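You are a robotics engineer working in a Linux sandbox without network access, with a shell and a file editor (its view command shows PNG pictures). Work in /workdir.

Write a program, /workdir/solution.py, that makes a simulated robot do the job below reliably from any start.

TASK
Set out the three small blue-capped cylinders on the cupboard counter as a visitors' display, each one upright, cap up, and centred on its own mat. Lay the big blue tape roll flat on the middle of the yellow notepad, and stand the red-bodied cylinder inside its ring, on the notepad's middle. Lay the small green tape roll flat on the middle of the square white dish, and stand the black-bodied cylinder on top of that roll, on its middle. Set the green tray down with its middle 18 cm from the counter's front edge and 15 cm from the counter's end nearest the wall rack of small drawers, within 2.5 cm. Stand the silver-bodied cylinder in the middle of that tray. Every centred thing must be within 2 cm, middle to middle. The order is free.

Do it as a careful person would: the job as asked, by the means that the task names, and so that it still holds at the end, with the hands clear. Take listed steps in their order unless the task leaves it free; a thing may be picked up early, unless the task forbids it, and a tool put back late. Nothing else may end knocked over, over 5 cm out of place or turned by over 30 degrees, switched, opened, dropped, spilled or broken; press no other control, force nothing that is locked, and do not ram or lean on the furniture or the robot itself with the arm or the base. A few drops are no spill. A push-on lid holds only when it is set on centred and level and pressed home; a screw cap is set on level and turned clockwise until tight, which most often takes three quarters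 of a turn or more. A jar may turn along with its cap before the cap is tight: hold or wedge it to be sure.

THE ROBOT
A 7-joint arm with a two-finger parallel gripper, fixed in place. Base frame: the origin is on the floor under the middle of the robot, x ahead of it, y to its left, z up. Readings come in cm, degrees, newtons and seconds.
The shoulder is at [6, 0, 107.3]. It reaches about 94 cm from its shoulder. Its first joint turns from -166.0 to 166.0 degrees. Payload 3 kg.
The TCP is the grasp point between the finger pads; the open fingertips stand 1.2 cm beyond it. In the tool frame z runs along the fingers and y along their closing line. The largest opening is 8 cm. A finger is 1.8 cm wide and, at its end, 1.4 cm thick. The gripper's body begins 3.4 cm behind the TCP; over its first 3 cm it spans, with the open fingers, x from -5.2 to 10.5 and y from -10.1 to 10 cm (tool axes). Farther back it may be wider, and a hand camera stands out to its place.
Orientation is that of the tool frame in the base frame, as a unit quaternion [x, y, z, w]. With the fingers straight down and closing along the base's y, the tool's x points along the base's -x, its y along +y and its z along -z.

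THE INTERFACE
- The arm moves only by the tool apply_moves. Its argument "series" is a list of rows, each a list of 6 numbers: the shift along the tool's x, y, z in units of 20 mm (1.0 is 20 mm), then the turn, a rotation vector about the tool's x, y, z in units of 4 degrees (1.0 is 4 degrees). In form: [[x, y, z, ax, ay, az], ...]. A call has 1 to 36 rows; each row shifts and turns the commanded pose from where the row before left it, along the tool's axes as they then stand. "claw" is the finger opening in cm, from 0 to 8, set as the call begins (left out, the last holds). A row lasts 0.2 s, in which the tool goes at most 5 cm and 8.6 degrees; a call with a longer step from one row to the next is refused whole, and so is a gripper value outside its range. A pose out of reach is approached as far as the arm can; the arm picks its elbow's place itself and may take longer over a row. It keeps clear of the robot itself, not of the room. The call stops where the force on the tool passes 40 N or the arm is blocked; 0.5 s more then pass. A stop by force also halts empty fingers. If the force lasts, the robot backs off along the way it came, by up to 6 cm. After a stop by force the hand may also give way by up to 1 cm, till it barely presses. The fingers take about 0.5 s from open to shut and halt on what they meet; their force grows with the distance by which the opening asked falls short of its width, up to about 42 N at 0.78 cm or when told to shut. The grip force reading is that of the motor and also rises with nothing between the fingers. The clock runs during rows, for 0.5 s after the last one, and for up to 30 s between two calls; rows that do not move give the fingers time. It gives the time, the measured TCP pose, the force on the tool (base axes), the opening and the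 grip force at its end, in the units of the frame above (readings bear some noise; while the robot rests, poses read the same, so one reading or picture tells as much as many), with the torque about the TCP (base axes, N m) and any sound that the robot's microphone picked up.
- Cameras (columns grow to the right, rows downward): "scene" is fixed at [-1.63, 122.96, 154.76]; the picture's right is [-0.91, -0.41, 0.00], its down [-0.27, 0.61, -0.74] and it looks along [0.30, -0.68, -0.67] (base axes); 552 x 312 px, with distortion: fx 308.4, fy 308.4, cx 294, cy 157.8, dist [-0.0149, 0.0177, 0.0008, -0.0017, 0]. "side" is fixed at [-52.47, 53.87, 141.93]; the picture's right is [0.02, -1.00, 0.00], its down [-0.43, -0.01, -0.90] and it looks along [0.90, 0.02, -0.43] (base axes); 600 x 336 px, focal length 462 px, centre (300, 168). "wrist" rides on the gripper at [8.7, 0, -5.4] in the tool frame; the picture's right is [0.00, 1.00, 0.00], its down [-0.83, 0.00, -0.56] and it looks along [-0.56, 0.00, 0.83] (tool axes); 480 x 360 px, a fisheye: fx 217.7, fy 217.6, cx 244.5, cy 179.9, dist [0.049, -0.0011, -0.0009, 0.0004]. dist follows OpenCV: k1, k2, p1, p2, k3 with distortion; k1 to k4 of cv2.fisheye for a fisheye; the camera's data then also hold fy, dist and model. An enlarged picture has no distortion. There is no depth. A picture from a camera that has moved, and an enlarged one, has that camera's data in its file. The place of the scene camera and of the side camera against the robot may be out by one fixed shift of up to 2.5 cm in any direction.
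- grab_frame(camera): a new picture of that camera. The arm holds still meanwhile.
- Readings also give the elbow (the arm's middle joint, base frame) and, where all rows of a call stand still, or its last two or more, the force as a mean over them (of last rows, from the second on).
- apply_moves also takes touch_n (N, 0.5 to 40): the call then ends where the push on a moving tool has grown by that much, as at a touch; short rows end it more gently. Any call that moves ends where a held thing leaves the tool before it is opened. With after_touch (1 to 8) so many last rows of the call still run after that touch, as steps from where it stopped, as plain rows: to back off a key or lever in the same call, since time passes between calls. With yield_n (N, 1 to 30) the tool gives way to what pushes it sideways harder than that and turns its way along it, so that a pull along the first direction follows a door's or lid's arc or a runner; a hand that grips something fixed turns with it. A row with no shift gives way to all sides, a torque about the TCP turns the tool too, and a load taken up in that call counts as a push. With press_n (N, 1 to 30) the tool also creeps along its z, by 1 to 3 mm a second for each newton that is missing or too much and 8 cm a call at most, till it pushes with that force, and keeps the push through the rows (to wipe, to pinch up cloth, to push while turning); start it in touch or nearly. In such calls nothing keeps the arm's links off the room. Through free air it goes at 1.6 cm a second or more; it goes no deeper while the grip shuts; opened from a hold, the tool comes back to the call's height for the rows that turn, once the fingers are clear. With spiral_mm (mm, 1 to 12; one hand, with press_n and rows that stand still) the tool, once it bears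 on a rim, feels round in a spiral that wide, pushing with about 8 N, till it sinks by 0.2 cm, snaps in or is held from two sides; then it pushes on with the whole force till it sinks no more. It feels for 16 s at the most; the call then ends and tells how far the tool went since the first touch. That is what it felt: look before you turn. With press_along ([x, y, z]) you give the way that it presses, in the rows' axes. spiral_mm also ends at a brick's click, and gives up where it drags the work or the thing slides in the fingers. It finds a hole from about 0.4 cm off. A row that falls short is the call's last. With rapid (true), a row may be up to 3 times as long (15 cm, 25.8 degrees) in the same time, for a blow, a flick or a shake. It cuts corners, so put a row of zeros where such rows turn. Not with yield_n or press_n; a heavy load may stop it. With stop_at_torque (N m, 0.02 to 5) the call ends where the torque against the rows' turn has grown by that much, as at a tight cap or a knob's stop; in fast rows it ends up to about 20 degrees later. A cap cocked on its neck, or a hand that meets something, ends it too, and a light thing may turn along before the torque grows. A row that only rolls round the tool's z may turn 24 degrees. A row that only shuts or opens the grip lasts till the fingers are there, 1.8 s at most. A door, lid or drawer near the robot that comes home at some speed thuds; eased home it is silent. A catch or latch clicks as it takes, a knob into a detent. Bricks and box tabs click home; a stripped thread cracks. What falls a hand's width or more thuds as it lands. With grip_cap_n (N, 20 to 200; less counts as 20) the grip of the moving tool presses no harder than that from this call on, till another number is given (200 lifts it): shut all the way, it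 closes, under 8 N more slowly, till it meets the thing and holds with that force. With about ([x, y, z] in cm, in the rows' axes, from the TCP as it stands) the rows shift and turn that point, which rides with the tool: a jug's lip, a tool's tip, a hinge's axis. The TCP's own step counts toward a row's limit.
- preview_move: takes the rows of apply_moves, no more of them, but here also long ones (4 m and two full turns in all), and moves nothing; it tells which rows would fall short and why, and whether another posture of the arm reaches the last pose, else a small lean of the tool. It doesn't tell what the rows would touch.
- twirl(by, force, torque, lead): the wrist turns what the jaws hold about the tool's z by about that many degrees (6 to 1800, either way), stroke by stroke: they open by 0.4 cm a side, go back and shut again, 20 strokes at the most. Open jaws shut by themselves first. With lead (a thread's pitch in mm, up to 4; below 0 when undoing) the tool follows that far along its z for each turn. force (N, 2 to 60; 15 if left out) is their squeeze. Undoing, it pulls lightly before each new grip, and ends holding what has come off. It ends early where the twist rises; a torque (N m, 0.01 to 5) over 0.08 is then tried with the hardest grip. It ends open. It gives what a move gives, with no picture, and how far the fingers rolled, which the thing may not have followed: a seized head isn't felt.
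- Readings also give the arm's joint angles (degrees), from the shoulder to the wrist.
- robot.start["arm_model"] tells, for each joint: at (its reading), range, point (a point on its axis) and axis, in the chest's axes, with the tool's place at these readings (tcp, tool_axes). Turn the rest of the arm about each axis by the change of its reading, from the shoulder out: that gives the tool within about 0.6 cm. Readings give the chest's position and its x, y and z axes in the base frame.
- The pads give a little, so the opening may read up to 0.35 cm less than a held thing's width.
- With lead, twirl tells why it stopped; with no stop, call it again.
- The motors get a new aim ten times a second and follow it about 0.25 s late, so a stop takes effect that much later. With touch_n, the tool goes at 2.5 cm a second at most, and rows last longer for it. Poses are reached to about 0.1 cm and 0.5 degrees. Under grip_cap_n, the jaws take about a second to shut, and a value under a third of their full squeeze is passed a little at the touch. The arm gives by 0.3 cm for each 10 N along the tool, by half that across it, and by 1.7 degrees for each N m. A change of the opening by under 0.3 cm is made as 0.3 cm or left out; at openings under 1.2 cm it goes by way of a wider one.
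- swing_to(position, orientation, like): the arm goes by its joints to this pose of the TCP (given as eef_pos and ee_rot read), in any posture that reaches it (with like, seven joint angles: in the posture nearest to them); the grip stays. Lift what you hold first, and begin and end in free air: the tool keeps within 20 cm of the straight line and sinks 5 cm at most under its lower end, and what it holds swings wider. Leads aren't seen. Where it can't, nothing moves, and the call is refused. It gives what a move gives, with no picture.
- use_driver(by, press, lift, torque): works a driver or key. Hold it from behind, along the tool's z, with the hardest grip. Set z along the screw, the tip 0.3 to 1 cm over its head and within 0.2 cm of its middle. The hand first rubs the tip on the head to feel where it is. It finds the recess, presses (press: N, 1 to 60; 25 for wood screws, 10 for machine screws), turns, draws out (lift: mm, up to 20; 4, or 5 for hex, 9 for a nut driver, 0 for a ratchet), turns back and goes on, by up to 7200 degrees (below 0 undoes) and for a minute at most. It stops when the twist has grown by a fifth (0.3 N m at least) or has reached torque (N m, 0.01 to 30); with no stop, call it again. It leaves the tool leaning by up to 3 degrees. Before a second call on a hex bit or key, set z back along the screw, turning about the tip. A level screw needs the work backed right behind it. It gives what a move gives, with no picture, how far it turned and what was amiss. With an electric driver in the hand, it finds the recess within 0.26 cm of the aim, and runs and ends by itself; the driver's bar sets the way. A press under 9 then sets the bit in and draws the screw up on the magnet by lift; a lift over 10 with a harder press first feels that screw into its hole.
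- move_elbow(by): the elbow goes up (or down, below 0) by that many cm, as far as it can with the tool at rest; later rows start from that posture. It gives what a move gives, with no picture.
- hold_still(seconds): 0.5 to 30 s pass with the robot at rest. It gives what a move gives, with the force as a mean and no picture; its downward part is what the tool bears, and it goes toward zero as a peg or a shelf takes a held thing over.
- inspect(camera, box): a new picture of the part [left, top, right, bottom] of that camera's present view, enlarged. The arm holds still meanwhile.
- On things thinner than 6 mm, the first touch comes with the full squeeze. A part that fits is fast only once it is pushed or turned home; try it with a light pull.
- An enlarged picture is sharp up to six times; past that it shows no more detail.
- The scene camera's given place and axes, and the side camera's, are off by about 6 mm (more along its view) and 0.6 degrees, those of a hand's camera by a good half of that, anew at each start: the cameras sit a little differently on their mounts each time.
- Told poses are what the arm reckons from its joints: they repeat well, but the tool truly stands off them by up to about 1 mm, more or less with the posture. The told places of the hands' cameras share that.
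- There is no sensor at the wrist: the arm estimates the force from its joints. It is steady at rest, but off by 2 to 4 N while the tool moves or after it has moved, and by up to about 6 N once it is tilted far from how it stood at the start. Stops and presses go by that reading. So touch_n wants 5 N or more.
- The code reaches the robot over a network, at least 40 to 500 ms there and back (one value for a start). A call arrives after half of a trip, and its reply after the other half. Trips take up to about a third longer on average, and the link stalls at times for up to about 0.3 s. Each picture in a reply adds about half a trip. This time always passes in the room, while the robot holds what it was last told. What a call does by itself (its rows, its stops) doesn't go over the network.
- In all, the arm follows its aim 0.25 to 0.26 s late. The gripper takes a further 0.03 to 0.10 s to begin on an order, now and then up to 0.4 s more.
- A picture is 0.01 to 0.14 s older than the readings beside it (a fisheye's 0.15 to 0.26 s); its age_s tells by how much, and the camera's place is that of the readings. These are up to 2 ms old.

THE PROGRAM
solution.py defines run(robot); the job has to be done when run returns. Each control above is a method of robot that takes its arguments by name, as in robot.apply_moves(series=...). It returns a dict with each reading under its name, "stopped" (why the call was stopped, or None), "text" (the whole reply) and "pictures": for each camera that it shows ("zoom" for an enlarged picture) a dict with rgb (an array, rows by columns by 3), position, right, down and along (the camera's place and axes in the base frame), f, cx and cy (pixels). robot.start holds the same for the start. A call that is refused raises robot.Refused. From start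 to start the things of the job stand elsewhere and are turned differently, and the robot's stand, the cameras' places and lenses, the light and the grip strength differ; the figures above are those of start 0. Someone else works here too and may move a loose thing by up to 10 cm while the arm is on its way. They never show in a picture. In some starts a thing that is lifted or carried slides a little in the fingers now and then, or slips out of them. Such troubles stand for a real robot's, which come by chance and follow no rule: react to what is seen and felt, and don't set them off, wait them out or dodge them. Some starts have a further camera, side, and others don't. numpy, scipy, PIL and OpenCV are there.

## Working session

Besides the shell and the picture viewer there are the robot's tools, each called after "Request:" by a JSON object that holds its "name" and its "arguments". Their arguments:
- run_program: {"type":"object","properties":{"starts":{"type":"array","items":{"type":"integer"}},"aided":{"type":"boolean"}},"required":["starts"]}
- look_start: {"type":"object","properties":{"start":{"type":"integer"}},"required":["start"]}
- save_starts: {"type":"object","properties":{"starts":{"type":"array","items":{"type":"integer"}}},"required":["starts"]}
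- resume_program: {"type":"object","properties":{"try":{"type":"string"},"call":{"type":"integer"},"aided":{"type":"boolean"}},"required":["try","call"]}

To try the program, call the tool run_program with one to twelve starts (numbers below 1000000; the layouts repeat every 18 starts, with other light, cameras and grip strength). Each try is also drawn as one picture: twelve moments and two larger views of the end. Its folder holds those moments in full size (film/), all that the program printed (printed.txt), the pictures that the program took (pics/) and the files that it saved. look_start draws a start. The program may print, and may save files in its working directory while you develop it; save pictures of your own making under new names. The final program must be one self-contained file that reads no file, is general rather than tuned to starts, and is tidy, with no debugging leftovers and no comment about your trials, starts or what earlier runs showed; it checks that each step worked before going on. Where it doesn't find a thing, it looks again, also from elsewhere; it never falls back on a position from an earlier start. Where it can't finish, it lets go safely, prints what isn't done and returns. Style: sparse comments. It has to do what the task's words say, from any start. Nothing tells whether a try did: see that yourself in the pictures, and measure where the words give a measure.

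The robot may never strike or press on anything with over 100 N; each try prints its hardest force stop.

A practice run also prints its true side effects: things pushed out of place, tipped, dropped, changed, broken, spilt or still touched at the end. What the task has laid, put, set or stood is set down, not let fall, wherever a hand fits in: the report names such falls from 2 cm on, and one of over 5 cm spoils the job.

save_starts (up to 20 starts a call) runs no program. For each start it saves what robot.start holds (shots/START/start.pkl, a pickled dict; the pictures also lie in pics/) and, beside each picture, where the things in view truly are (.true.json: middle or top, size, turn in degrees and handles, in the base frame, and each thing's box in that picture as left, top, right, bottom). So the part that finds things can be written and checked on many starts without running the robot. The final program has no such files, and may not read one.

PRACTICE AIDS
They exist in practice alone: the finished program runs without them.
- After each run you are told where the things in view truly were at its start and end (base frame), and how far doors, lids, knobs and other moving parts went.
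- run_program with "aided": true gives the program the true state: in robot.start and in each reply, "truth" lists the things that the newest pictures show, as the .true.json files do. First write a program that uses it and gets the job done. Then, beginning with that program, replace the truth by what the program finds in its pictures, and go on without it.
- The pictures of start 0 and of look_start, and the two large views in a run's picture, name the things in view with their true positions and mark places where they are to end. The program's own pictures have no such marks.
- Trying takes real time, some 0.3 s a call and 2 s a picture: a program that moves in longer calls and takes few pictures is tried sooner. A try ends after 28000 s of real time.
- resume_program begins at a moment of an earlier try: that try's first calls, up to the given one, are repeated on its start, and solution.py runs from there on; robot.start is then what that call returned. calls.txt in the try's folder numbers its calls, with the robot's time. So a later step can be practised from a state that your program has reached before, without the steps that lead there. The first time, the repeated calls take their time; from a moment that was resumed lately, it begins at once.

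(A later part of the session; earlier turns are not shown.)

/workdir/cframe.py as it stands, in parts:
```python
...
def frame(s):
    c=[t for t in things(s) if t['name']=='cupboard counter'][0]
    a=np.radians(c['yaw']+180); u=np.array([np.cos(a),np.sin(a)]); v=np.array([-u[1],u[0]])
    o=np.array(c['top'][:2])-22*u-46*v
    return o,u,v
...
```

```bash
cd /workdir && python3 -c "
import cv2,pickle,numpy as np
rows=[]
for d in ('003_start0','003_start4'):
    V=pickle.load(open(f'runs/{d}/views.pkl','rb'))
    ims=[v['pic']['rgb'][...,::-1] for v in V]
    rows+=[np.hstack(ims[:3]),np.hstack(ims[3:])]
print(V[0]['truth'])
cv2.imwrite('pics/a.png',np.vstack(rows))
"
```

```text
[{'name': 'masking tape', 'centre': [45.4, 41.1, 90.7], 'size': [11.2, 11.2, 2.5], 'yaw': -10.0, 'tilt': 0, 'foot_top_z': [89.5, 92.0]}, {'name': 'notepad', 'centre': [78.6, 16.1, 89.9], 'size': [21.0, 29.7, 0.8], 'yaw': -84.0, 'tilt': 0, 'foot_top_z': [89.5, 90.3]}, {'name': 'finished large-bore cylinder', 'centre': [53.0, 16.0, 90.7], 'size': [4.0, 4.0, 2.5], 'yaw': 180.0, 'tilt': 0, 'foot_top_z': [89.5, 92.0]}, {'name': 'insulating tape', 'centre': [37.1, 4.1, 90.4], 'size': [6.2, 6.2, 1.9], 'yaw': 5.0, 'tilt': 0, 'foot_top_z': [89.5, 91.4]}, {'name': 'weighing dish', 'top': [36.9, 25.4, 89.8], 'size': [7.2, 7.2], 'yaw': 100.0}, {'name': 'finished small-bore cylinder', 'centre': [53.0, 27.0, 90.7], 'size': [4.0, 4.0, 2.5], 'yaw': 180.0, 'tilt': 0, 'foot_top_z': [89.5, 92.0]}, {'name': 'finished goods tray', 'centre': [72.2, -9.8, 90.2], 'size': [20.0, 11.5, 1.4], 'yaw': -90.0, 'tilt': 0, 'foot_top_z': [89.5, 90.9]}, {'name': 'cupboard counter', 'top': [55.0, 20.0, 89.5], 'size': [38.0, 86.0], 'yaw': 180.0}, {'name': 'finished large-bore cylinder', 'centre': [42.0, 17.0, 90.7], 'size': [4.0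, 4.0, 2.5], 'yaw': 180.0, 'tilt': 0, 'foot_top_z': [89.5, 92.0]}, {'name': 'finished goods tray', 'top': [72.2, -9.8, 89.8], 'size': [19.2, 10.7], 'yaw': -90.0}, {'name': 'cylinder cap', 'centre': [42.0, 17.0, 92.0], 'size': [4.0, 4.0, 0.8], 'yaw': 180.0, 'tilt': 0, 'foot_top_z': [91.6, 92.4]}, {'name': 'cylinder cap', 'centre': [53.0, 16.0, 92.0], 'size': [4.0, 4.0, 0.8], 'yaw': 180.0, 'tilt': 0, 'foot_top_z': [91.6, 92.4]}, {'name': 'batch card', 'centre': [45.0, 5.0, 89.7], 'corners': [[41.2, -1.4, 89.5], [48.8, -1.4, 89.5], [48.8, 11.3, 89.5], [41.2, 11.3, 89.5]], 'top_z': 89.8, 'own_corners': [[41.2, 11.3, 89.5], [41.2, -1.4, 89.5], [48.8, -1.4, 89.5], [48.8, 11.3, 89.5]], 'lies_open': 1.0}, {'name': 'weighing dish', 'centre': [36.9, 25.4, 90.0], 'size': [8.0, 8.0, 1.0], 'yaw': 100.0, 'tilt': 0, 'foot_top_z': [89.5, 90.5]}, {'name': 'cylinder cap', 'centre': [53.0, 27.0, 92.0], 'size': [4.0, 4.0, 0.8], 'yaw': 180.0, 'tilt': 0, 'foot_top_z': [91.6, 92.4]}]
```

View /workdir/pics/a.png

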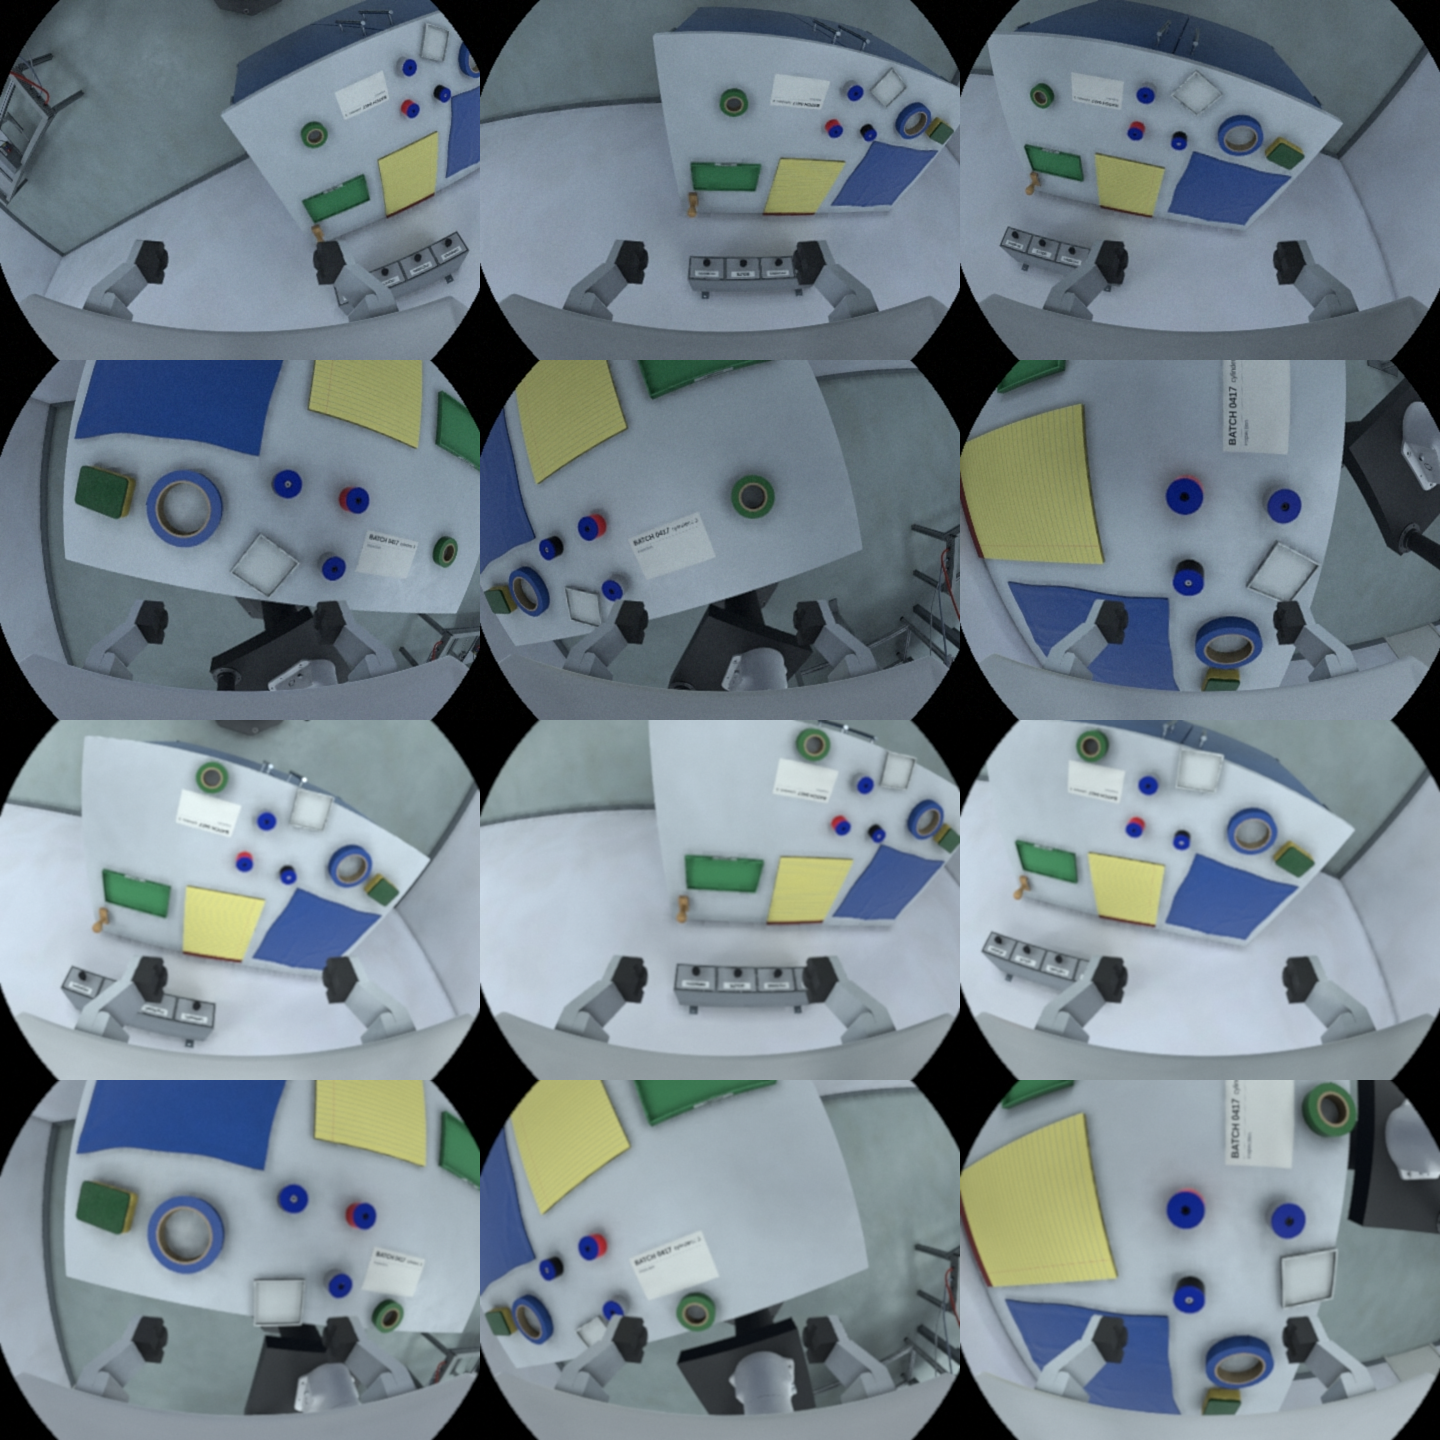

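```bash
cd /workdir && cp solution.py collect_views.py && cat > solution.py <<'E'
import numpy as np, pickle, time
from scipy.spatial.transform import Rotation as Rot
def run(robot):
    st={'r':robot.start};out=[]
    def go(p,R,**kw):
        p0=np.array(st['r']['eef_pos']);R0=Rot.from_quat(st['r']['ee_rot'])
        rv=(R0.inv()*R).as_rotvec()
        n=int(max(3,np.ceil(np.linalg.norm(p-p0)/3),np.ceil(np.degrees(np.linalg.norm(rv))/8)))
        rows=[list((R0*Rot.from_rotvec(rv*i/n)).inv().apply((p-p0)/n)/2)+list(np.degrees(rv)/n/4) for i in range(n)]
        st['r']=robot.apply_moves(series=[[float(x) for x in a] for a in rows],**kw);print(st['r']['joint angles'],st['r']['finger_gap'])
    c=robot.start['pictures']['side']
    def px(p):
        d=np.array(p)-c['position']
        return c['cx']+c['f']*(d@c['right'])/(d@c['along']),c['cy']+c['f']*(d@c['down'])/(d@c['along'])
    def shot(p,w):
        x,y=px(p);r=robot.inspect(camera='side',box=[int(x-w),int(max(0,y-w*.56)),int(x+w),int(y+w*.56)])
        out.append((r['pictures']['zoom'],st['r']['eef_pos'],st['r']['ee_rot']))
    p=np.array([40.,30,108]);d=p+[0,0,4]-c['position'];d/=np.linalg.norm(d)
    z=np.array([0,0,-1.]);z-=d*(z@d);z/=np.linalg.norm(z)
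    go(p,Rot.from_matrix(np.c_[np.cross(-d,z),-d,z]));shot(p-6*z,100)
    go(p,Rot.from_matrix(np.c_[-d,np.cross(z,-d),z]),claw=2.0);shot(p-6*z,100);shot(p-1.5*z,40)
    def orient(yaw,tilt=0):
        return Rot.from_euler('z',yaw,degrees=True)*Rot.from_quat([0,1,0,0])*Rot.from_euler('y',tilt,degrees=True)
    for q,yaw,tilt in (([55,-35,118],20,-40),([55,25,112],-20,-45),([58,-6,128],0,-30)):
        go(np.array(q,float),orient(yaw,tilt),claw=8)
        r=robot.inspect(camera='wrist',box=[100,70,380,290]);out.append((r['pictures']['zoom'],st['r']['eef_pos'],st['r']['ee_rot']))
    pickle.dump(out,open('out.pkl','wb'))
E
```

```text
(no output)
```

Request:
{"name": "run_program", "arguments": {"starts": [3]}}

```text
start 3: the program ran to its end; ended at 19 s after 11 calls; force stops 0; side effects: none; picture: runs/004_start3/film.png
truly, at the start (base frame, cm): masking tape middle [49.6, 35.7, 90.7], turned -88.0 degrees; notepad middle [77.6, 13.2, 89.9], turned -87.0 degrees; finished large-bore cylinder middle [53.0, 11.0, 90.7], turned 180.0 degrees; insulating tape middle [58.4, -5.5, 90.4], turned -87.0 degrees; weighing dish top [37.0, 29.9, 89.8], turned -101.0 degrees; finished small-bore cylinder middle [53.0, 22.0, 90.7], turned 180.0 degrees; finished goods tray middle [71.2, -16.0, 90.2], turned -90.0 degrees; cupboard counter top [55.0, 15.0, 89.5], turned 180.0 degrees; finished large-bore cylinder middle [42.0, 12.0, 90.7], turned 180.0 degrees; finished goods tray top [71.2, -16.0, 89.8], turned -90.0 degrees; weighing dish middle [37.0, 29.9, 90.0], turned -101.0 degrees; cylinder cap middle [42.0, 12.0, 92.0], turned 180.0 degrees; cylinder cap middle [53.0, 22.0, 92.0], turned 180.0 degrees; cylinder cap middle [53.0, 11.0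, 92.0], turned 180.0 degrees; sponge middle [48.0, 50.0, 91.1]; batch card middle [45.0, 0.0, 89.7], its own corners [[41.2, 6.3, 89.5], [41.2, -6.4, 89.5], [48.8, -6.4, 89.5], [48.8, 6.3, 89.5]], 100% lying open
truly, at the end (base frame, cm): masking tape middle [49.6, 35.7, 90.7], turned -88.0 degrees; notepad middle [77.6, 13.2, 89.9], turned -87.0 degrees; finished large-bore cylinder middle [53.0, 11.0, 90.7], turned 180.0 degrees; insulating tape middle [58.4, -5.5, 90.4], turned -87.0 degrees; weighing dish top [37.0, 29.9, 89.8], turned -101.0 degrees; finished small-bore cylinder middle [53.0, 22.0, 90.7], turned 180.0 degrees; finished goods tray middle [71.2, -16.0, 90.2], turned -90.0 degrees; cupboard counter top [55.0, 15.0, 89.5], turned 180.0 degrees; finished large-bore cylinder middle [42.0, 12.0, 90.7], turned 180.0 degrees; finished goods tray top [71.2, -16.0, 89.8], turned -90.0 degrees; bolts drawer middle [87.2, -10.7, 114.1], slid to 0.0 (shut 0.0, open 10.5); pistons drawer middle [87.2, -1.3, 114.1], slid to 0.0 (shut 0.0, open 10.5); rework drawer middle [87.1, -20.1, 114.1], slid to 0.0 (shut 0.0, open 10.5); springs drawer middle [87.2, 8.1, 114.1], slid to 0.0 (shut 0.0, open 10.5); cylinder cap middle [53.0, 11.0, 92.0], turned 180.0 degrees; batch card middle [45.0, 0.0, 89.7], its own corners [[41.2, 6.3, 89.5], [41.2, -6.4, 89.5], [48.8, -6.4, 89.5], [48.8, 6.3, 89.5]], 100% lying open
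truly, parts that move: rework drawer slides from 0 (shut) to 105 (open) mm: 0 at the start, 0 to 0 on the way, 0 at the end; bolts drawer slides from 0 (shut) to 105 (open) mm: 0 at the start, 0 to 0 on the way, 0 at the end; pistons drawer slides from 0 (shut) to 105 (open) mm: 0 at the start, 0 to 0 on the way, 0 at the end; springs drawer slides from 0 (shut) to 105 (open) mm: 0 at the start, 0 to 0 on the way, 0 at the end
[46.0, -14.4, -8.8, 132.7, 12.0, 66.1, -23.2] 8.01
[35.3, -13.9, 1.2, 132.2, 14.2, 67.0, 65.7] 2.04
[50.3, -40.7, -78.5, 115.8, -10.8, 47.3, -49.2] 8.01
[-13.2, -15.7, 44.0, 134.0, -44.0, 35.8, 84.3] 8.01
[7.2, -23.4, -12.5, 122.2, -2.3, 51.3, -4.9] 8.01
```

```bash
cd /workdir && cat > hand.py <<'E'
import cv2,pickle,numpy as np
from scipy.spatial.transform import Rotation as Rot
O=pickle.load(open('runs/004_start3/out.pkl','rb'))
def proj(c,P):
    d=P-c['position'];return np.stack([c['cx']+c['f']*(d@c['right'])/(d@c['along']),c['cy']+c['f']*(d@c['down'])/(d@c['along'])],-1)
ims=[]
for (c,p,q),ax,(a0,a1,z0,z1),k in zip(O[:3],(0,1,1),((-13,13,-17,3),(-13,13,-17,3),(-6.5,6.5,-7,3)),(24,24,48)):
    R=Rot.from_quat(q).as_matrix()
    A,Z=np.meshgrid(np.arange(a0,a1,1/k),np.arange(z0,z1,1/k))
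    uv=proj(c,np.array(p)+A[...,None]*R[:,ax]+Z[...,None]*R[:,2]).astype(np.float32)
    im=cv2.remap(c['rgb'][...,::-1].copy(),uv[...,0],uv[...,1],cv2.INTER_CUBIC);im=cv2.convertScaleAbs(im,alpha=1.8)
    for a in range(int(a0),int(a1)+1):
        x=int((a-a0)*k);cv2.line(im,(x,0),(x,480 if a%2==0 else 10),(0,200,200) if a else (0,0,255),1);cv2.putText(im,str(a),(x,20),0,.35,(0,0,255))
    for z in range(z0,z1):
        y=int((z-z0)*k);cv2.line(im,(0,y),(624 if z%2==0 else 10,y),(0,200,200) if z else (0,0,255),1);cv2.putText(im,str(z),(0,y),0,.35,(0,0,255))
    ims.append(im)
top=np.hstack(ims)
bot=np.hstack([cv2.resize(c['rgb'][...,::-1],(624,480)) for c,_,_ in O[3:]])
print([c['rgb'].shape for c,_,_ in O])
cv2.imwrite('pics/a.png',np.vstack([top,bot]))
E
python3 hand.py
```

```text
[(336, 600, 3), (336, 600, 3), (336, 600, 3), (480, 480, 3), (480, 480, 3), (480, 480, 3)]
```

View /workdir/pics/a.png

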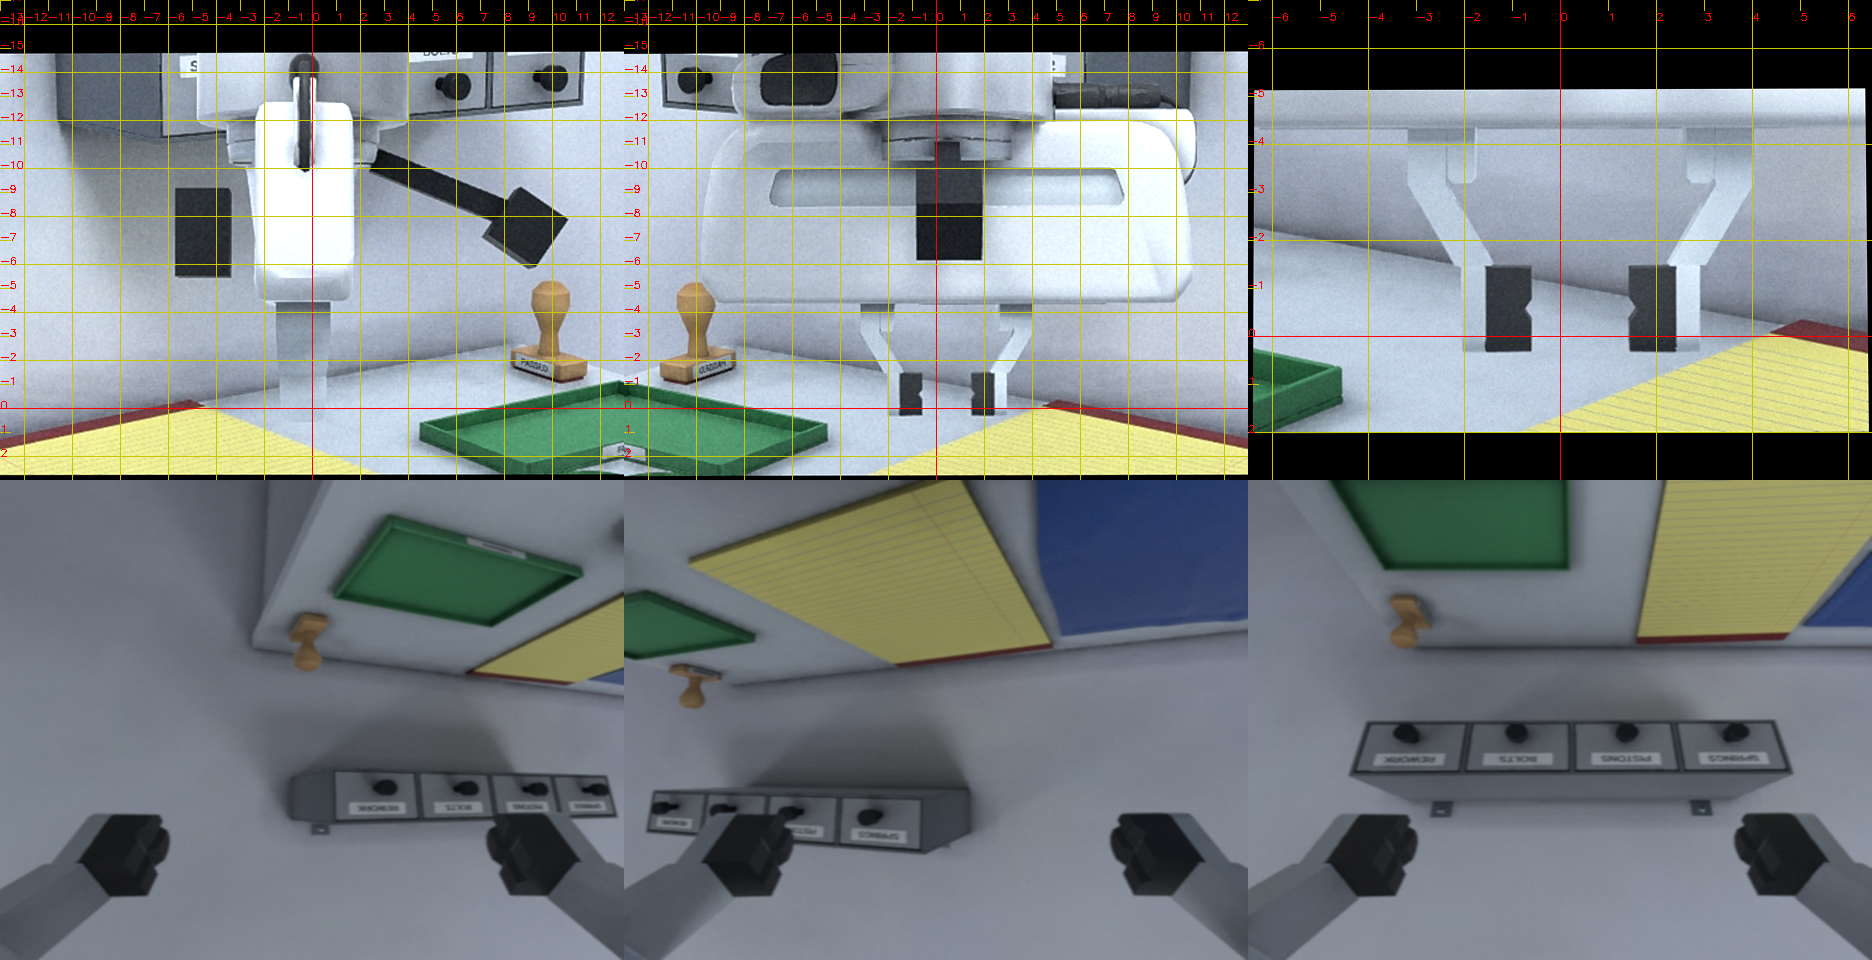

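```bash
cd /workdir && cat > tri.py <<'E'
import pickle,numpy as np
O=[o[0] for o in pickle.load(open('runs/004_start3/out.pkl','rb'))[3:]]
def tri(obs):
    A=np.zeros((3,3));b=np.zeros(3)
    for i,x,y in obs:
        c=O[i];d=c['along']+c['right']*(x/1.3-c['cx'])/c['f']+c['down']*(y-c['cy'])/c['f'];d/=np.linalg.norm(d)
        M=np.eye(3)-np.outer(d,d);A+=M;b+=M@c['position']
    return (np.linalg.solve(A,b)-[33,-31,89.5]).round(1)
print('rework knob',tri([(0,386,308),(2,158,253)]))
print('springs knob',tri([(1,244,336),(2,488,252)]))
print('front bottom R',tri([(0,333,291),(2,117,242)]),'top',tri([(0,333,341),(2,103,294)]))
print('front bottom L',tri([(1,298,316),(2,529,240)]),'top',tri([(1,298,374),(2,545,293)]))
print('stamp top',tri([(0,307,182),(1,68,220),(2,156,159)]))
print('bracket',tri([(0,320,350),(2,193,330)]))
E
python3 tri.py
```

```text
rework knob [45.4 10.9 25.1]
springs knob [45.7 39.4 24.9]
front bottom R [46.8  6.2 23. ] top [47.3  6.3 29. ]
front bottom L [47.3 44.2 22.5] top [47.5 44.2 29.1]
stamp top [51.7  5.   6.2]
bracket [61.  10.  30.8]
```

```bash
mkdir -p /workdir/dev && cd /workdir && cat > dev/geom.py <<'E'
import numpy as np
import cv2
from scipy import ndimage
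from scipy.optimize import least_squares
from scipy.spatial.transform import Rotation

UP = np.array([0.0, 0.0, 1.0])
CYLINDERS = ("red", "black", "silver")

# Sizes in cm. A thing's frame lies in the middle of its underside.
SHAPES = {
    "ring": dict(r=5.6, hole=3.8, h=2.5),
    "roll": dict(r=3.1, hole=1.6, h=1.9),
    "tray": dict(half=(10.0, 5.75), wall=0.4, floor=0.3, h=1.4),
    "dish": dict(half=(4.0, 4.0), wall=0.4, floor=0.3, h=1.0),
    "pad": dict(half=(14.85, 10.5), h=0.8),
    "rack": dict(half=(8.7, 19.2), h=7.5),
}
SHAPES.update({name: dict(r=2.0, h=2.9) for name in CYLINDERS})


def rot(axis, degrees):
    return Rotation.from_rotvec(np.radians(degrees) * np.asarray(axis, float)).as_matrix()


def unit(v):
    v = np.asarray(v, float)
    return v / np.maximum(np.linalg.norm(v, axis=-1, keepdims=True), 1e-9)


def heading(degrees):
    return np.array([np.cos(np.radians(degrees)), np.sin(np.radians(degrees)), 0.0])


def bearing(v):
    return float(np.degrees(np.arctan2(v[1], v[0])))


def wrap(degrees, about=0.0, period=360.0):
    return (degrees - about + period / 2) % period - period / 2 + about


def apart(a, b):
    return float(np.hypot(a[0] - b[0], a[1] - b[1]))


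def box_points(lo, hi, step):
    axes = [np.linspace(a, b, max(2, int(np.ceil((b - a) / step)) + 1)) for a, b in zip(lo, hi)]
    pts = np.stack(np.meshgrid(*axes), -1).reshape(-1, 3)
    return pts[(np.isclose(pts, lo) | np.isclose(pts, hi)).any(1)]


def circle_points(r, heights, n=24):
    a = np.linspace(0, 2 * np.pi, n, endpoint=False)
    return np.vstack([np.c_[r * np.cos(a), r * np.sin(a), np.full(n, float(h))] for h in heights])


def join(a, b):
    """Signed distance to the overlap of two shapes that extend at right angles to each other."""
    return np.hypot(np.maximum(a, 0), np.maximum(b, 0)) + np.minimum(np.maximum(a, b), 0)


class Thing:
    def __init__(self, name, p, R=None, shape=None):
        self.name = name
        self.p = np.array(p, float)
        self.R = np.eye(3) if R is None else np.array(R, float)
        self.shape = shape or SHAPES[name]

    @property
    def middle(self):
        return self.p + self.R[:, 2] * self.shape["h"] / 2

    @property
    def yaw(self):
        return bearing(self.R[:, 0])

    @property
    def lean(self):
        return float(np.degrees(np.arccos(np.clip(self.R[2, 2], -1, 1))))

    def at(self, p, R=None):
        return Thing(self.name, p, self.R if R is None else R, self.shape)

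    def points(self):
        s = self.shape
        if "r" in s:
            local = circle_points(s["r"], (0, s["h"]))
            if "hole" in s:
                local = np.vstack([local, circle_points(s["hole"], (0,))])
        else:
            local = box_points([-s["half"][0], -s["half"][1], 0], [*s["half"], s["h"]], 1.5)
        return local @ self.R.T + self.p

    def distance(self, pts):
        s = self.shape
        q = (pts - self.p) @ self.R
        tall = np.abs(q[..., 2] - s["h"] / 2) - s["h"] / 2
        if "r" in s:
            r = np.hypot(q[..., 0], q[..., 1])
            return join(np.maximum(r - s["r"], s["hole"] - r) if "hole" in s else r - s["r"], tall)
        wide = join(np.abs(q[..., 0]) - s["half"][0], np.abs(q[..., 1]) - s["half"][1])
        if "wall" not in s:
            return join(wide, tall)
        floor = join(wide, np.abs(q[..., 2] - s["floor"] / 2) - s["floor"] / 2)
        return np.minimum(floor, join(np.maximum(wide, -wide - s["wall"]), tall))


class Pose:
    """A tool pose. At tilt 0 the fingers point down and the camera looks along yaw;
    tilt leans the fingers about their closing line so that the camera rises."""

    def __init__(self, p, yaw, tilt=0.0):
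        self.p, self.yaw, self.tilt = np.array(p, float), float(yaw), float(tilt)
        self.R = rot(UP, yaw) @ rot([0, 1, 0], 180 + tilt)

    def shifted(self, d):
        return Pose(self.p + d, self.yaw, self.tilt)

    def at_height(self, z):
        return Pose([self.p[0], self.p[1], z], self.yaw, self.tilt)

    def toward(self, other, s):
        return Pose(self.p + s * (other.p - self.p), self.yaw + s * (other.yaw - self.yaw),
                    self.tilt + s * (other.tilt - self.tilt))

    def steps_to(self, other, cm, degrees):
        turn = np.hypot(other.yaw - self.yaw, other.tilt - self.tilt)
        return max(np.linalg.norm(other.p - self.p) / cm, turn / degrees)


# The hand in the tool frame.
PAD_MIDDLE = 0.3
CAMERA = np.array([8.7, 0.0, -5.4])
PALM = np.vstack([
    box_points([-1.9, -10.2, -6.0], [1.9, 10.2, -3.4], 1.3),
    box_points([-2.4, -10.2, -11.0], [2.4, 10.4, -7.0], 2.5),
    box_points([-5.2, -2.1, -8.3], [-3.0, 2.1, -4.5], 1.4),
    box_points([-1.3, -1.4, -1.2], [1.3, 1.4, 1.2], 1.3) @ rot([0, 1, 0], 34) + [9.25, 0, -6.65],
    box_points([-2.8, -9.0, -15.0], [2.8, 10.0, -11.0], 2.8),
    circle_points(4.5, np.arange(-29.0, -10.0, 1.5), 16)])
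FINGER = np.vstack([box_points([-0.9, 0, -0.6], [0.9, 1.45, 1.2], 0.5)] + [
    box_points([-1.0, 0.85 + out, z], [1.0, 1.45 + out, z], 0.5)
    for z, out in ((-1.0, 0.26), (-1.45, 0.55), (-1.9, 0.85), (-2.3, 1.1), (-2.9, 1.1))])


def finger_points(gap):
    one = FINGER + [0, gap / 2, 0]
    return np.vstack([one, one * [1, -1, 1]])
E
cat > dev/arm.py <<'E'


class Trouble(Exception):
    """A step did not go as planned."""


class Arm:
    def __init__(self, robot):
        self.robot = robot
        self.state = robot.start
        self.shoulder = np.array(robot.start["chest position"]) + robot.start["arm_model"]["point"][0]
        self.pose = self.measured(0.0)

    @property
    def tcp(self):
        return np.array(self.state["eef_pos"], float)

    @property
    def axes(self):
        return Rotation.from_quat(self.state["ee_rot"]).as_matrix()

    @property
    def gap(self):
        return float(self.state["finger_gap"])

    def measured(self, near_yaw):
        R = self.axes
        yaw = wrap(bearing(R[:, 1]) - 90, near_yaw)
        return Pose(self.tcp, yaw, -np.degrees(np.arctan2(R[:, 2] @ heading(yaw), -R[2, 2])))

    def azimuth(self, p):
        return bearing(p - self.shoulder)

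    def reaches(self, pose):
        flange = pose.p - 20.7 * pose.R[:, 2] - self.shoulder
        along = flange @ pose.R[:, 2]
        across = np.sqrt(max(flange @ flange - along ** 2, 0.0))
        roll = pose.yaw - self.azimuth(pose.p)
        return (np.hypot(along, across - 8.8) < 69.0 and apart(flange, [0, 0]) > 22.0
                and apart(pose.p, self.shoulder) > 24.0 and -100 <= roll <= 200)

    def send(self, rows, **options):
        for first in range(0, len(rows), 36):
            self.state = self.robot.apply_moves(series=rows[first:first + 36], **options)
            if self.state["stopped"]:
                break
        return self.state["stopped"]

    def move(self, path, pace=3.0, **options):
        """Follows the poses at pace cm a row at most. Returns why it stopped short, or None."""
        rows, p, R, last = [], self.tcp, self.axes, self.pose
        poses = []
        for goal in path:
            n = int(np.ceil(1.3 * last.steps_to(goal, pace, min(7.5, 4.0 * pace)))) + 1
            for t in np.arange(1, n + 1) / n:
                poses.append(last.toward(goal, 0.45 * t + 0.55 * t * t * (3 - 2 * t)))
            last = goal
        for q in poses:
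            turn = Rotation.from_matrix(R.T @ q.R).as_rotvec(degrees=True)
            rows.append([float(x) for x in np.r_[(q.p - p) @ R / 2, turn / 4]])
            p, R = q.p, q.R
        stopped = self.send(rows + [[0.0] * 6], **options)
        reached = self.measured(self.azimuth(self.tcp) + 50)
        if not stopped and reached.steps_to(last, 0.7, 3.0) > 1:
            stopped = "fell short"
        self.pose = reached if stopped else last
        return stopped

    def grip(self, gap, rows=4):
        return self.send([[0.0] * 6] * rows, claw=float(np.clip(gap, 0, 8)))
E
cat > dev/aided.py <<'E'

import pickle
def run(robot):
    arm=Arm(robot);W={};log=[]
    Z=89.5
    names={'masking tape':'ring','insulating tape':'roll','notepad':'pad','finished goods tray':'tray','weighing dish':'dish','finished small-bore cylinder':'black'}
    C={}
    def update(T):
        big=[]
        for t in T:
            n=names.get(t['name'])
            if t['name']=='cupboard counter':
                a=wrap(t['yaw']+180);C.update(a=a,u=heading(a),v=heading(a+90));C['o']=np.array(t['top'])-22*C['u']-46*C['v']
            if n=='dish' and 'top' in t: W[n]=Thing(n,np.array(t['top'])-0.3*UP,rot(UP,t['yaw']))
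            elif 'centre' not in t: continue
            elif n: W[n]=Thing(n,[*t['centre'][:2],t['foot_top_z'][0]],rot(UP,t['yaw']+(90 if n=='pad' else 0)))
            elif t['name']=='finished large-bore cylinder': big.append(np.array([*t['centre'][:2],t['foot_top_z'][0]]))
        if 'red' not in W:
            big.sort(key=lambda p:p@C['u']);W['silver']=Thing('silver',big[0]);W['red']=Thing('red',big[1])
        else:
            for p in big:
                n=min(('red','silver'),key=lambda n:0 if C.get('held')==n and apart(p,arm.tcp)<2.5 else apart(W[n].p,p));W[n]=Thing(n,p)
    def snap(tag):
        r=robot.grab_frame(camera='wrist');old={n:t.p for n,t in W.items()};update(r['truth'])
        for n in old:
            if n!=C.get('held') and apart(old[n],W[n].p)>0.25: print('   MOVED',n,old[n],W[n].p,'at',tag,arm.state['t'])
        log.append(dict(tag=tag,pic=r['pictures']['wrist'],pos=arm.tcp,axes=arm.axes,gap=arm.gap,truth=r['truth'],W={n:(t.p,t.R) for n,t in W.items()},held=C.get('held')))
        pickle.dump(log,open('views.pkl','wb'))
    def mv(path,**kw):
        s=arm.move(path,**kw)
        if s and 'touch_n' not in kw: print('   STOP',s,arm.tcp-path[-1].p,arm.state['t'],arm.state['text'][:600] if 'short' not in s else arm.state['joint angles'])
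        return s
    update(robot.start['truth'])
    a=C['a'];at=lambda U,V,h:C['o']+U*C['u']+V*C['v']+h*UP
    S=arm.shoulder;pol=lambda r,az,z:S*[1,1,0]+r*heading(az)+z*UP
    az=arm.azimuth(arm.tcp);an=arm.azimuth(W['pad'].p)
    for i,q in enumerate([Pose(pol(34,az,130),az,-5),Pose(pol(38,an-30,130),an-18,-22),Pose(pol(38,an+30,130),an,-15),Pose(at(14,58,26),a+190,25),Pose(at(14,22,26),a+170,25)]):
        mv([q]);snap('survey%d'%i)
    def grasp(n,t,yaw,tilt):
        q=Pose(t.p,yaw,tilt);y=q.R[:,1]
        h={'roll':1.8,'ring':1.85,'tray':1.4}.get(n,1.7 if tilt else 1.45)
        side={'ring':4.7,'tray':5.55}.get(n,0)
        if n=='tray': side*=-np.sign(y@C['u'])
        if n=='ring': side*=-np.sign(y@C['v'])
        return q.shifted(h*UP+side*y-PAD_MIDDLE*q.R[:,2])
    def job(n,dest,tilt,yaw0,yaw1,opening,release):
      for attempt in range(3):
        back=lambda q,d:q.shifted(heading(q.yaw)*d)
        g=grasp(n,W[n],yaw0(),tilt)
        mv([arm.pose.at_height(Z+11),back(g,4 if tilt else 1).at_height(Z+11)],claw=8);snap('pre_'+n)
        g=grasp(n,W[n],yaw0(),tilt)
        mv([g.shifted(4*UP)],claw=opening)
        s=mv([g],pace=0.8,touch_n=8);print(n,'down',s,(arm.tcp-g.p).round(2),arm.state['contact_force'],arm.state['t'])
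        arm.grip(0);print(n,'gap',arm.gap,arm.state['grasp_force'],arm.state['contact_force']);C['held']=n
        if mv([g.shifted(4.3*UP)],pace=1.5): C['held']=None;arm.grip(8);continue
        snap('lifted_'+n);print(n,'in hand',((W[n].p-arm.tcp)).round(2),arm.gap,[ (t['name'],t.get('tilt')) for t in log[-1]['truth'] if t.get('tilt')])
        y1=yaw1();d=dest(y1);q=grasp(n,W[n].at(d),y1,tilt)
        look=back(q,(15 if n=='red' else 10) if tilt else 6).at_height(g.p[2]+4.5)
        if mv([look],pace=2.0): C['held']=None;arm.grip(8);snap('lost');continue
        snap('dest_'+n);off=W[n].p-arm.tcp;print(n,'in hand',off.round(2),arm.gap,[ (t['name'],t.get('tilt')) for t in log[-1]['truth'] if t.get('tilt')])
        d=dest(y1);q=grasp(n,W[n].at(d),y1,tilt)
        if mv([q.at_height(max(g.p[2]+4.8,q.p[2]+1.5))],pace=1.5): C['held']=None;arm.grip(8);snap('lost');continue
        s=mv([q.shifted(0.5*UP)],pace=0.8,touch_n=7)
        if not s: s=mv([q.shifted(-0.3*UP)],pace=0.12,touch_n=6)
        print(n,'set',s,(arm.tcp-q.p).round(2),arm.state['contact_force'],arm.state['joint angles'],arm.state['t'])
        arm.grip(arm.gap+release)
        W[n]=W[n].at(d);C['held']=None
        mv([arm.pose.shifted(4.2*UP)],pace=1.5)
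        mv([back(arm.pose,12 if tilt else 2).at_height(Z+11)],claw=8);snap('post_'+n)
        print(n,'off',(W[n].p-d).round(2))
        return
    azi=lambda n:arm.azimuth(W[n].p)
    job('roll',lambda y:W['dish'].p+0.3*UP,0,lambda:azi('roll')+90,lambda:a+90,8,1.0)
    job('tray',lambda y:at(18,14.5,0),0,lambda:wrap(W['tray'].yaw,a+90,180),lambda:a+90,3,2.0)
    job('silver',lambda y:W['tray'].p+0.3*UP,0,lambda:a+90,lambda:a+90,6.5,1.5)
    job('red',lambda y:W['pad'].p+0.8*UP+0.5*C['v'],30,lambda:a+185,lambda:a+185,6.5,1.5)
    job('ring',lambda y:W['red'].p-1.0*heading(y-90),30,lambda:azi('ring')+170,lambda:a+185,4.0,0.5)
    job('black',lambda y:W['roll'].p+1.9*UP,0,lambda:a+90,lambda:a+90,6.5,1.5)
    for i,q in enumerate([Pose(at(14,55,26),a+190,25),Pose(at(14,22,26),a+170,25)]):
        mv([q]);snap('final%d'%i)
E
cat dev/geom.py dev/arm.py dev/aided.py > solution.py; python3 -c "import solution"
```

```text
(no output)
```

Request:
{"name": "run_program", "arguments": {"starts": [5], "aided": true}}

```text
start 5: the program ran to its end; ended at 214 s after 110 calls; force stops 0; side effects: none; picture: runs/005_start5/film.png
truly, at the start (base frame, cm): masking tape middle [7.8, 65.8, 90.7], turned -135.0 degrees; notepad middle [49.5, 70.7, 89.9], turned -45.0 degrees; finished large-bore cylinder middle [29.7, 52.3, 90.7], turned -135.0 degrees; insulating tape middle [52.7, 33.9, 90.4], turned -7.0 degrees; weighing dish top [15.3, 53.8, 89.8], turned -178.0 degrees; finished small-bore cylinder middle [21.9, 60.1, 90.7], turned -135.0 degrees; finished goods tray middle [60.8, 48.1, 90.2], turned -45.0 degrees; cupboard counter top [28.3, 56.6, 89.5], turned -135.0 degrees; finished large-bore cylinder middle [21.2, 45.3, 90.7],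 turned -135.0 degrees; finished goods tray top [60.8, 48.1, 89.8], turned -45.0 degrees; batch card middle [31.8, 38.9, 89.7], its own corners [[24.6, 40.7, 89.5], [33.6, 31.7, 89.5], [39.0, 37.1, 89.5], [30.0, 46.1, 89.5]], 100% lying open; cylinder cap middle [21.2, 45.3, 92.0], turned -135.0 degrees; cylinder cap middle [29.7, 52.3, 92.0], turned -135.0 degrees; large piston middle [21.2, 45.3, 91.0], turned 165.0 degrees; large piston middle [29.7, 52.3, 91.0], turned -135.0 degrees; cylinder cap middle [21.9, 60.1, 92.0], turned -135.0 degrees
truly, at the end (base frame, cm): masking tape middle [49.8, 70.6, 91.5], turned -164.0 degrees; notepad middle [49.5, 70.7, 89.9], turned -45.0 degrees; finished large-bore cylinder middle [49.1, 71.2, 91.5], turned -135.0 degrees; insulating tape middle [16.1, 54.7, 90.7], turned 2.0 degrees; weighing dish top [16.3, 54.9, 89.8], turned -179.0 degrees; finished small-bore cylinder middle [16.1, 54.7, 92.9], turned -135.0 degrees; finished goods tray middle [47.8, 31.6, 90.2], turned -45.0 degrees; cupboard counter top [28.3, 56.6, 89.5], turned -135.0 degrees; finished large-bore cylinder middle [47.8, 31.7, 91.0], turned -135.0 degrees; finished goods tray top [47.8, 31.6, 89.8], turned -45.0 degrees; cylinder cap middle [47.8, 31.7, 92.3], turned -135.0 degrees; batch card middle [31.8, 38.9, 89.7], its own corners [[24.6, 40.7, 89.5], [33.6, 31.7, 89.5], [39.0, 37.1, 89.5], [30.0, 46.1, 89.5]], 100% lying open; cylinder cap middle [16.1, 54.7, 94.2], turned -135.0 degrees; bolts drawer middle [69.2, 61.1, 114.1], slid to 0.0 (shut 0.0, open 10.5); weighing dish middle [16.3, 54.9, 90.0], turned -179.0 degrees; pistons drawer middle [62.5, 67.8, 114.1], slid to 0.0 (shut 0.0, open 10.5)
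truly, parts that move: bolts drawer slides from 0 (shut) to 105 (open) mm: 0 at the start, 0 to 0 on the way, 0 at the end; rework drawer slides from 0 (shut) to 105 (open) mm: 0 at the start, 0 to 0 on the way, 0 at the end; pistons drawer slides from 0 (shut) to 105 (open) mm: 0 at the start, 0 to 0 on the way, 0 at the end; springs drawer slides from 0 (shut) to 105 (open) mm: 0 at the start, 0 to 0 on the way, 0 at the end
asked; the commanded pose now lies on the row's line, as far along as the tool got [0.01 0.03 0.  ] [0.9, 1.1, 0.6] [53.4, 13.5, 26.8, 127.4, -9.3, 40.8, -48.5] 48.9
roll off [0. 0. 0.]
tray down None [ 0.07  0.01 -0.04] [0.9, 2.0, 1.7] 63.7
tray gap 0.23 42.8 [0.9, 2.0, 2.0]
tray in hand [ 3.92  3.94 -1.74] 0.23 []
tray in hand [ 3.96  3.95 -1.66] 0.23 []
tray set None [ 0.02  0.09 -0.04] [-0.3, 1.2, 5.3] [24.3, 1.9, 11.8, 143.3, -0.6, 34.6, -98.4] 79.2
tray off [0.05 0.1  0.  ]
silver down None [ 0.07 -0.03 -0.05] [0.9, 1.2, 1.8] 93.3
silver gap 3.96 42.9 [0.9, 1.1, 1.6]
silver in hand [-0.11 -0.02 -1.67] 3.96 []
silver in hand [-0.09  0.03 -1.73] 3.96 []
silver set stopped in row 11: the force on the tool changed by as much as was asked; the commanded pose now lies on the row's line, as far along as the tool got [ 0.03  0.02 -0.05] [-0.3, 0.9, 1.5] [21.4, 9.7, 15.6, 132.2, -4.1, 38.4, -95.0] 109.3
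silver off [0.  0.1 0. ]
red down None [-0.03 -0.02  0.  ] [0.6, 3.6, 1.1] 124.0
red gap 3.93 43.2 [0.2, 3.6, 0.7]
red in hand [ 0.06  0.19 -1.96] 3.93 []
red in hand [ 0.06  0.24 -1.98] 3.93 []
red set None [0.04 0.06 0.03] [0.9, 2.3, 4.4] [39.3, 53.2, 27.1, 74.4, -45.1, 31.1, -145.4] 139.7
red off [-0.05  0.15  0.  ]
ring down None [0.01 0.01 0.02] [0.2, 3.3, 0.1] 154.4
ring gap 1.89 43.6 [0.4, 3.4, 0.6]
ring in hand [-4.56  1.06 -2.16] 1.89 [('masking tape', 1)]
ring in hand [-3.6   3.09 -2.25] 1.89 []
ring set stopped in row 11: the force on the tool changed by as much as was asked; the commanded pose now lies on the row's line, as far along as the tool got [0.01 0.06 0.01] [0.4, 2.2, 1.1] [33.2, 52.4, 29.2, 76.8, -44.8, 29.9, -149.1] 172.2
ring off [-0.07  0.04  0.  ]
black down stopped in row 8: the force on the tool changed by as much as was asked; the commanded pose now lies on the row's line, as far along as the tool got [0.03 0.02 0.52] [-1.2, 1.4, 2.1] 187.3
black gap 3.95 43.2 [0.0, 0.4, 1.5]
   MOVED roll [15.3 53.8 89.8] [16.1 54.7 89.8] at lifted_black 190.8
   MOVED dish [15.4 53.9 89.5] [16.3 54.9 89.5] at lifted_black 190.8
black in hand [-0.11 -0.07 -2.26] 3.95 [('finished small-bore cylinder', 1), ('cylinder cap', 1), ('small piston', 1)]
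black in hand [-0.06 -0.05 -2.23] 3.95 []
black set stopped in row 4: the force on the tool changed by as much as was asked; the commanded pose now lies on the row's line, as far along as the tool got [0.01 0.03 0.53] [1.8, 1.9, 1.0] [43.8, 14.1, 36.3, 124.5, -11.8, 44.8, -47.2] 199.4
black off [0. 0. 0.]
```

View /workdir/runs/005_start5/film.png

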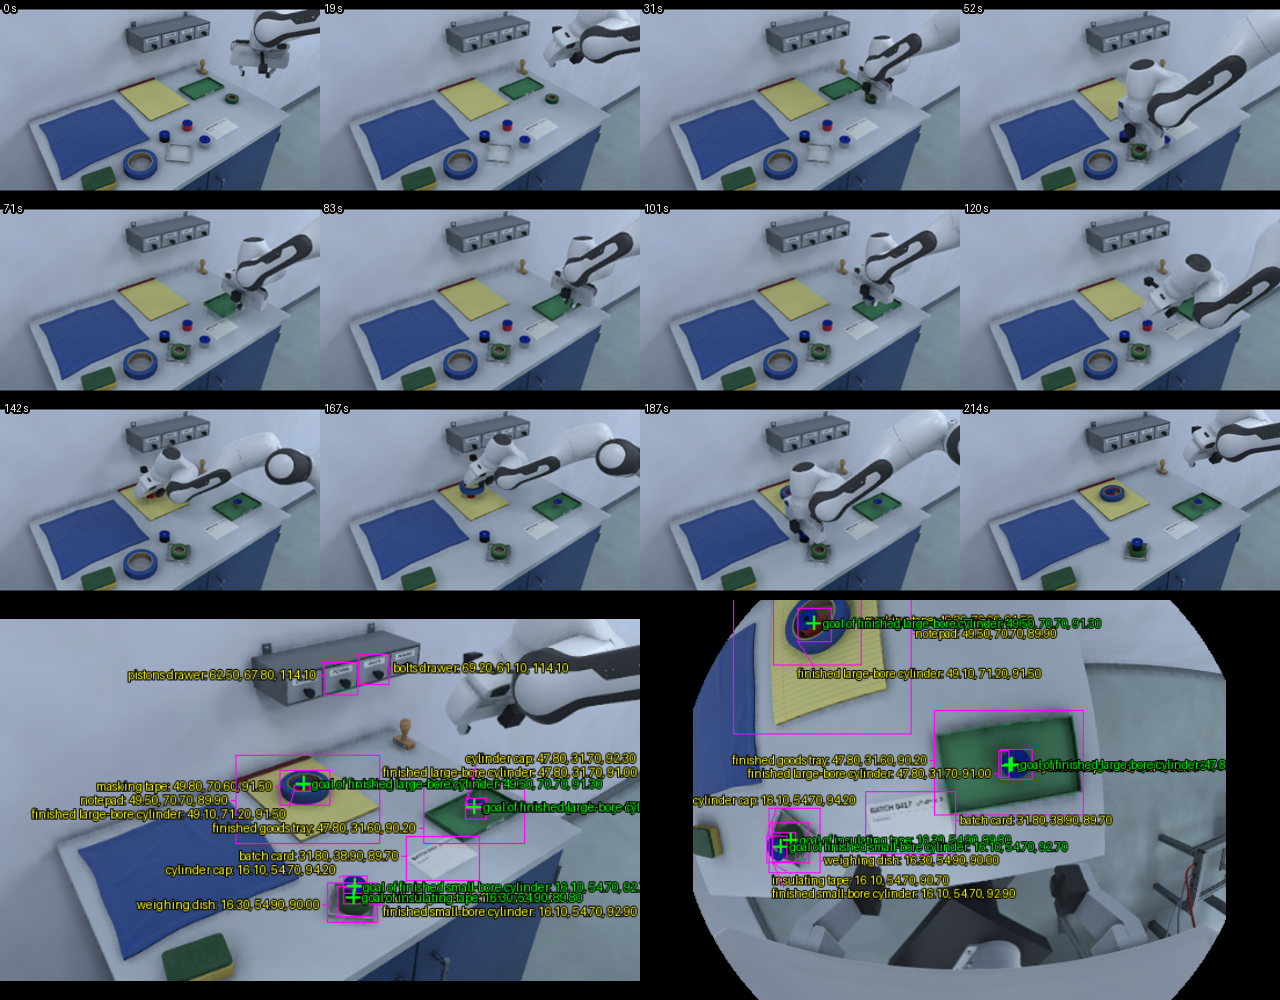

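```bash
cd /workdir && cat > sheet.py <<'E'
import cv2,pickle,numpy as np,sys
V=pickle.load(open(sys.argv[1]+'/views.pkl','rb'))
sel=sys.argv[2:] 
ims=[]
for i,v in enumerate(V):
    if str(i) in sel or v['tag'] in sel:
        im=v['pic']['rgb'][...,::-1].copy();cv2.putText(im,'%d %s'%(i,v['tag']),(150,350),0,.6,(0,255,255),1);ims.append(im)
while len(ims)%4: ims.append(ims[0]*0)
cv2.imwrite('pics/a.png',np.vstack([np.hstack(ims[i:i+4]) for i in range(0,len(ims),4)]))
E
python3 sheet.py runs/005_start5 pre_roll dest_roll post_roll pre_tray dest_tray dest_silver pre_red dest_red pre_ring dest_ring post_ring dest_black
```

```text
(no output)
```

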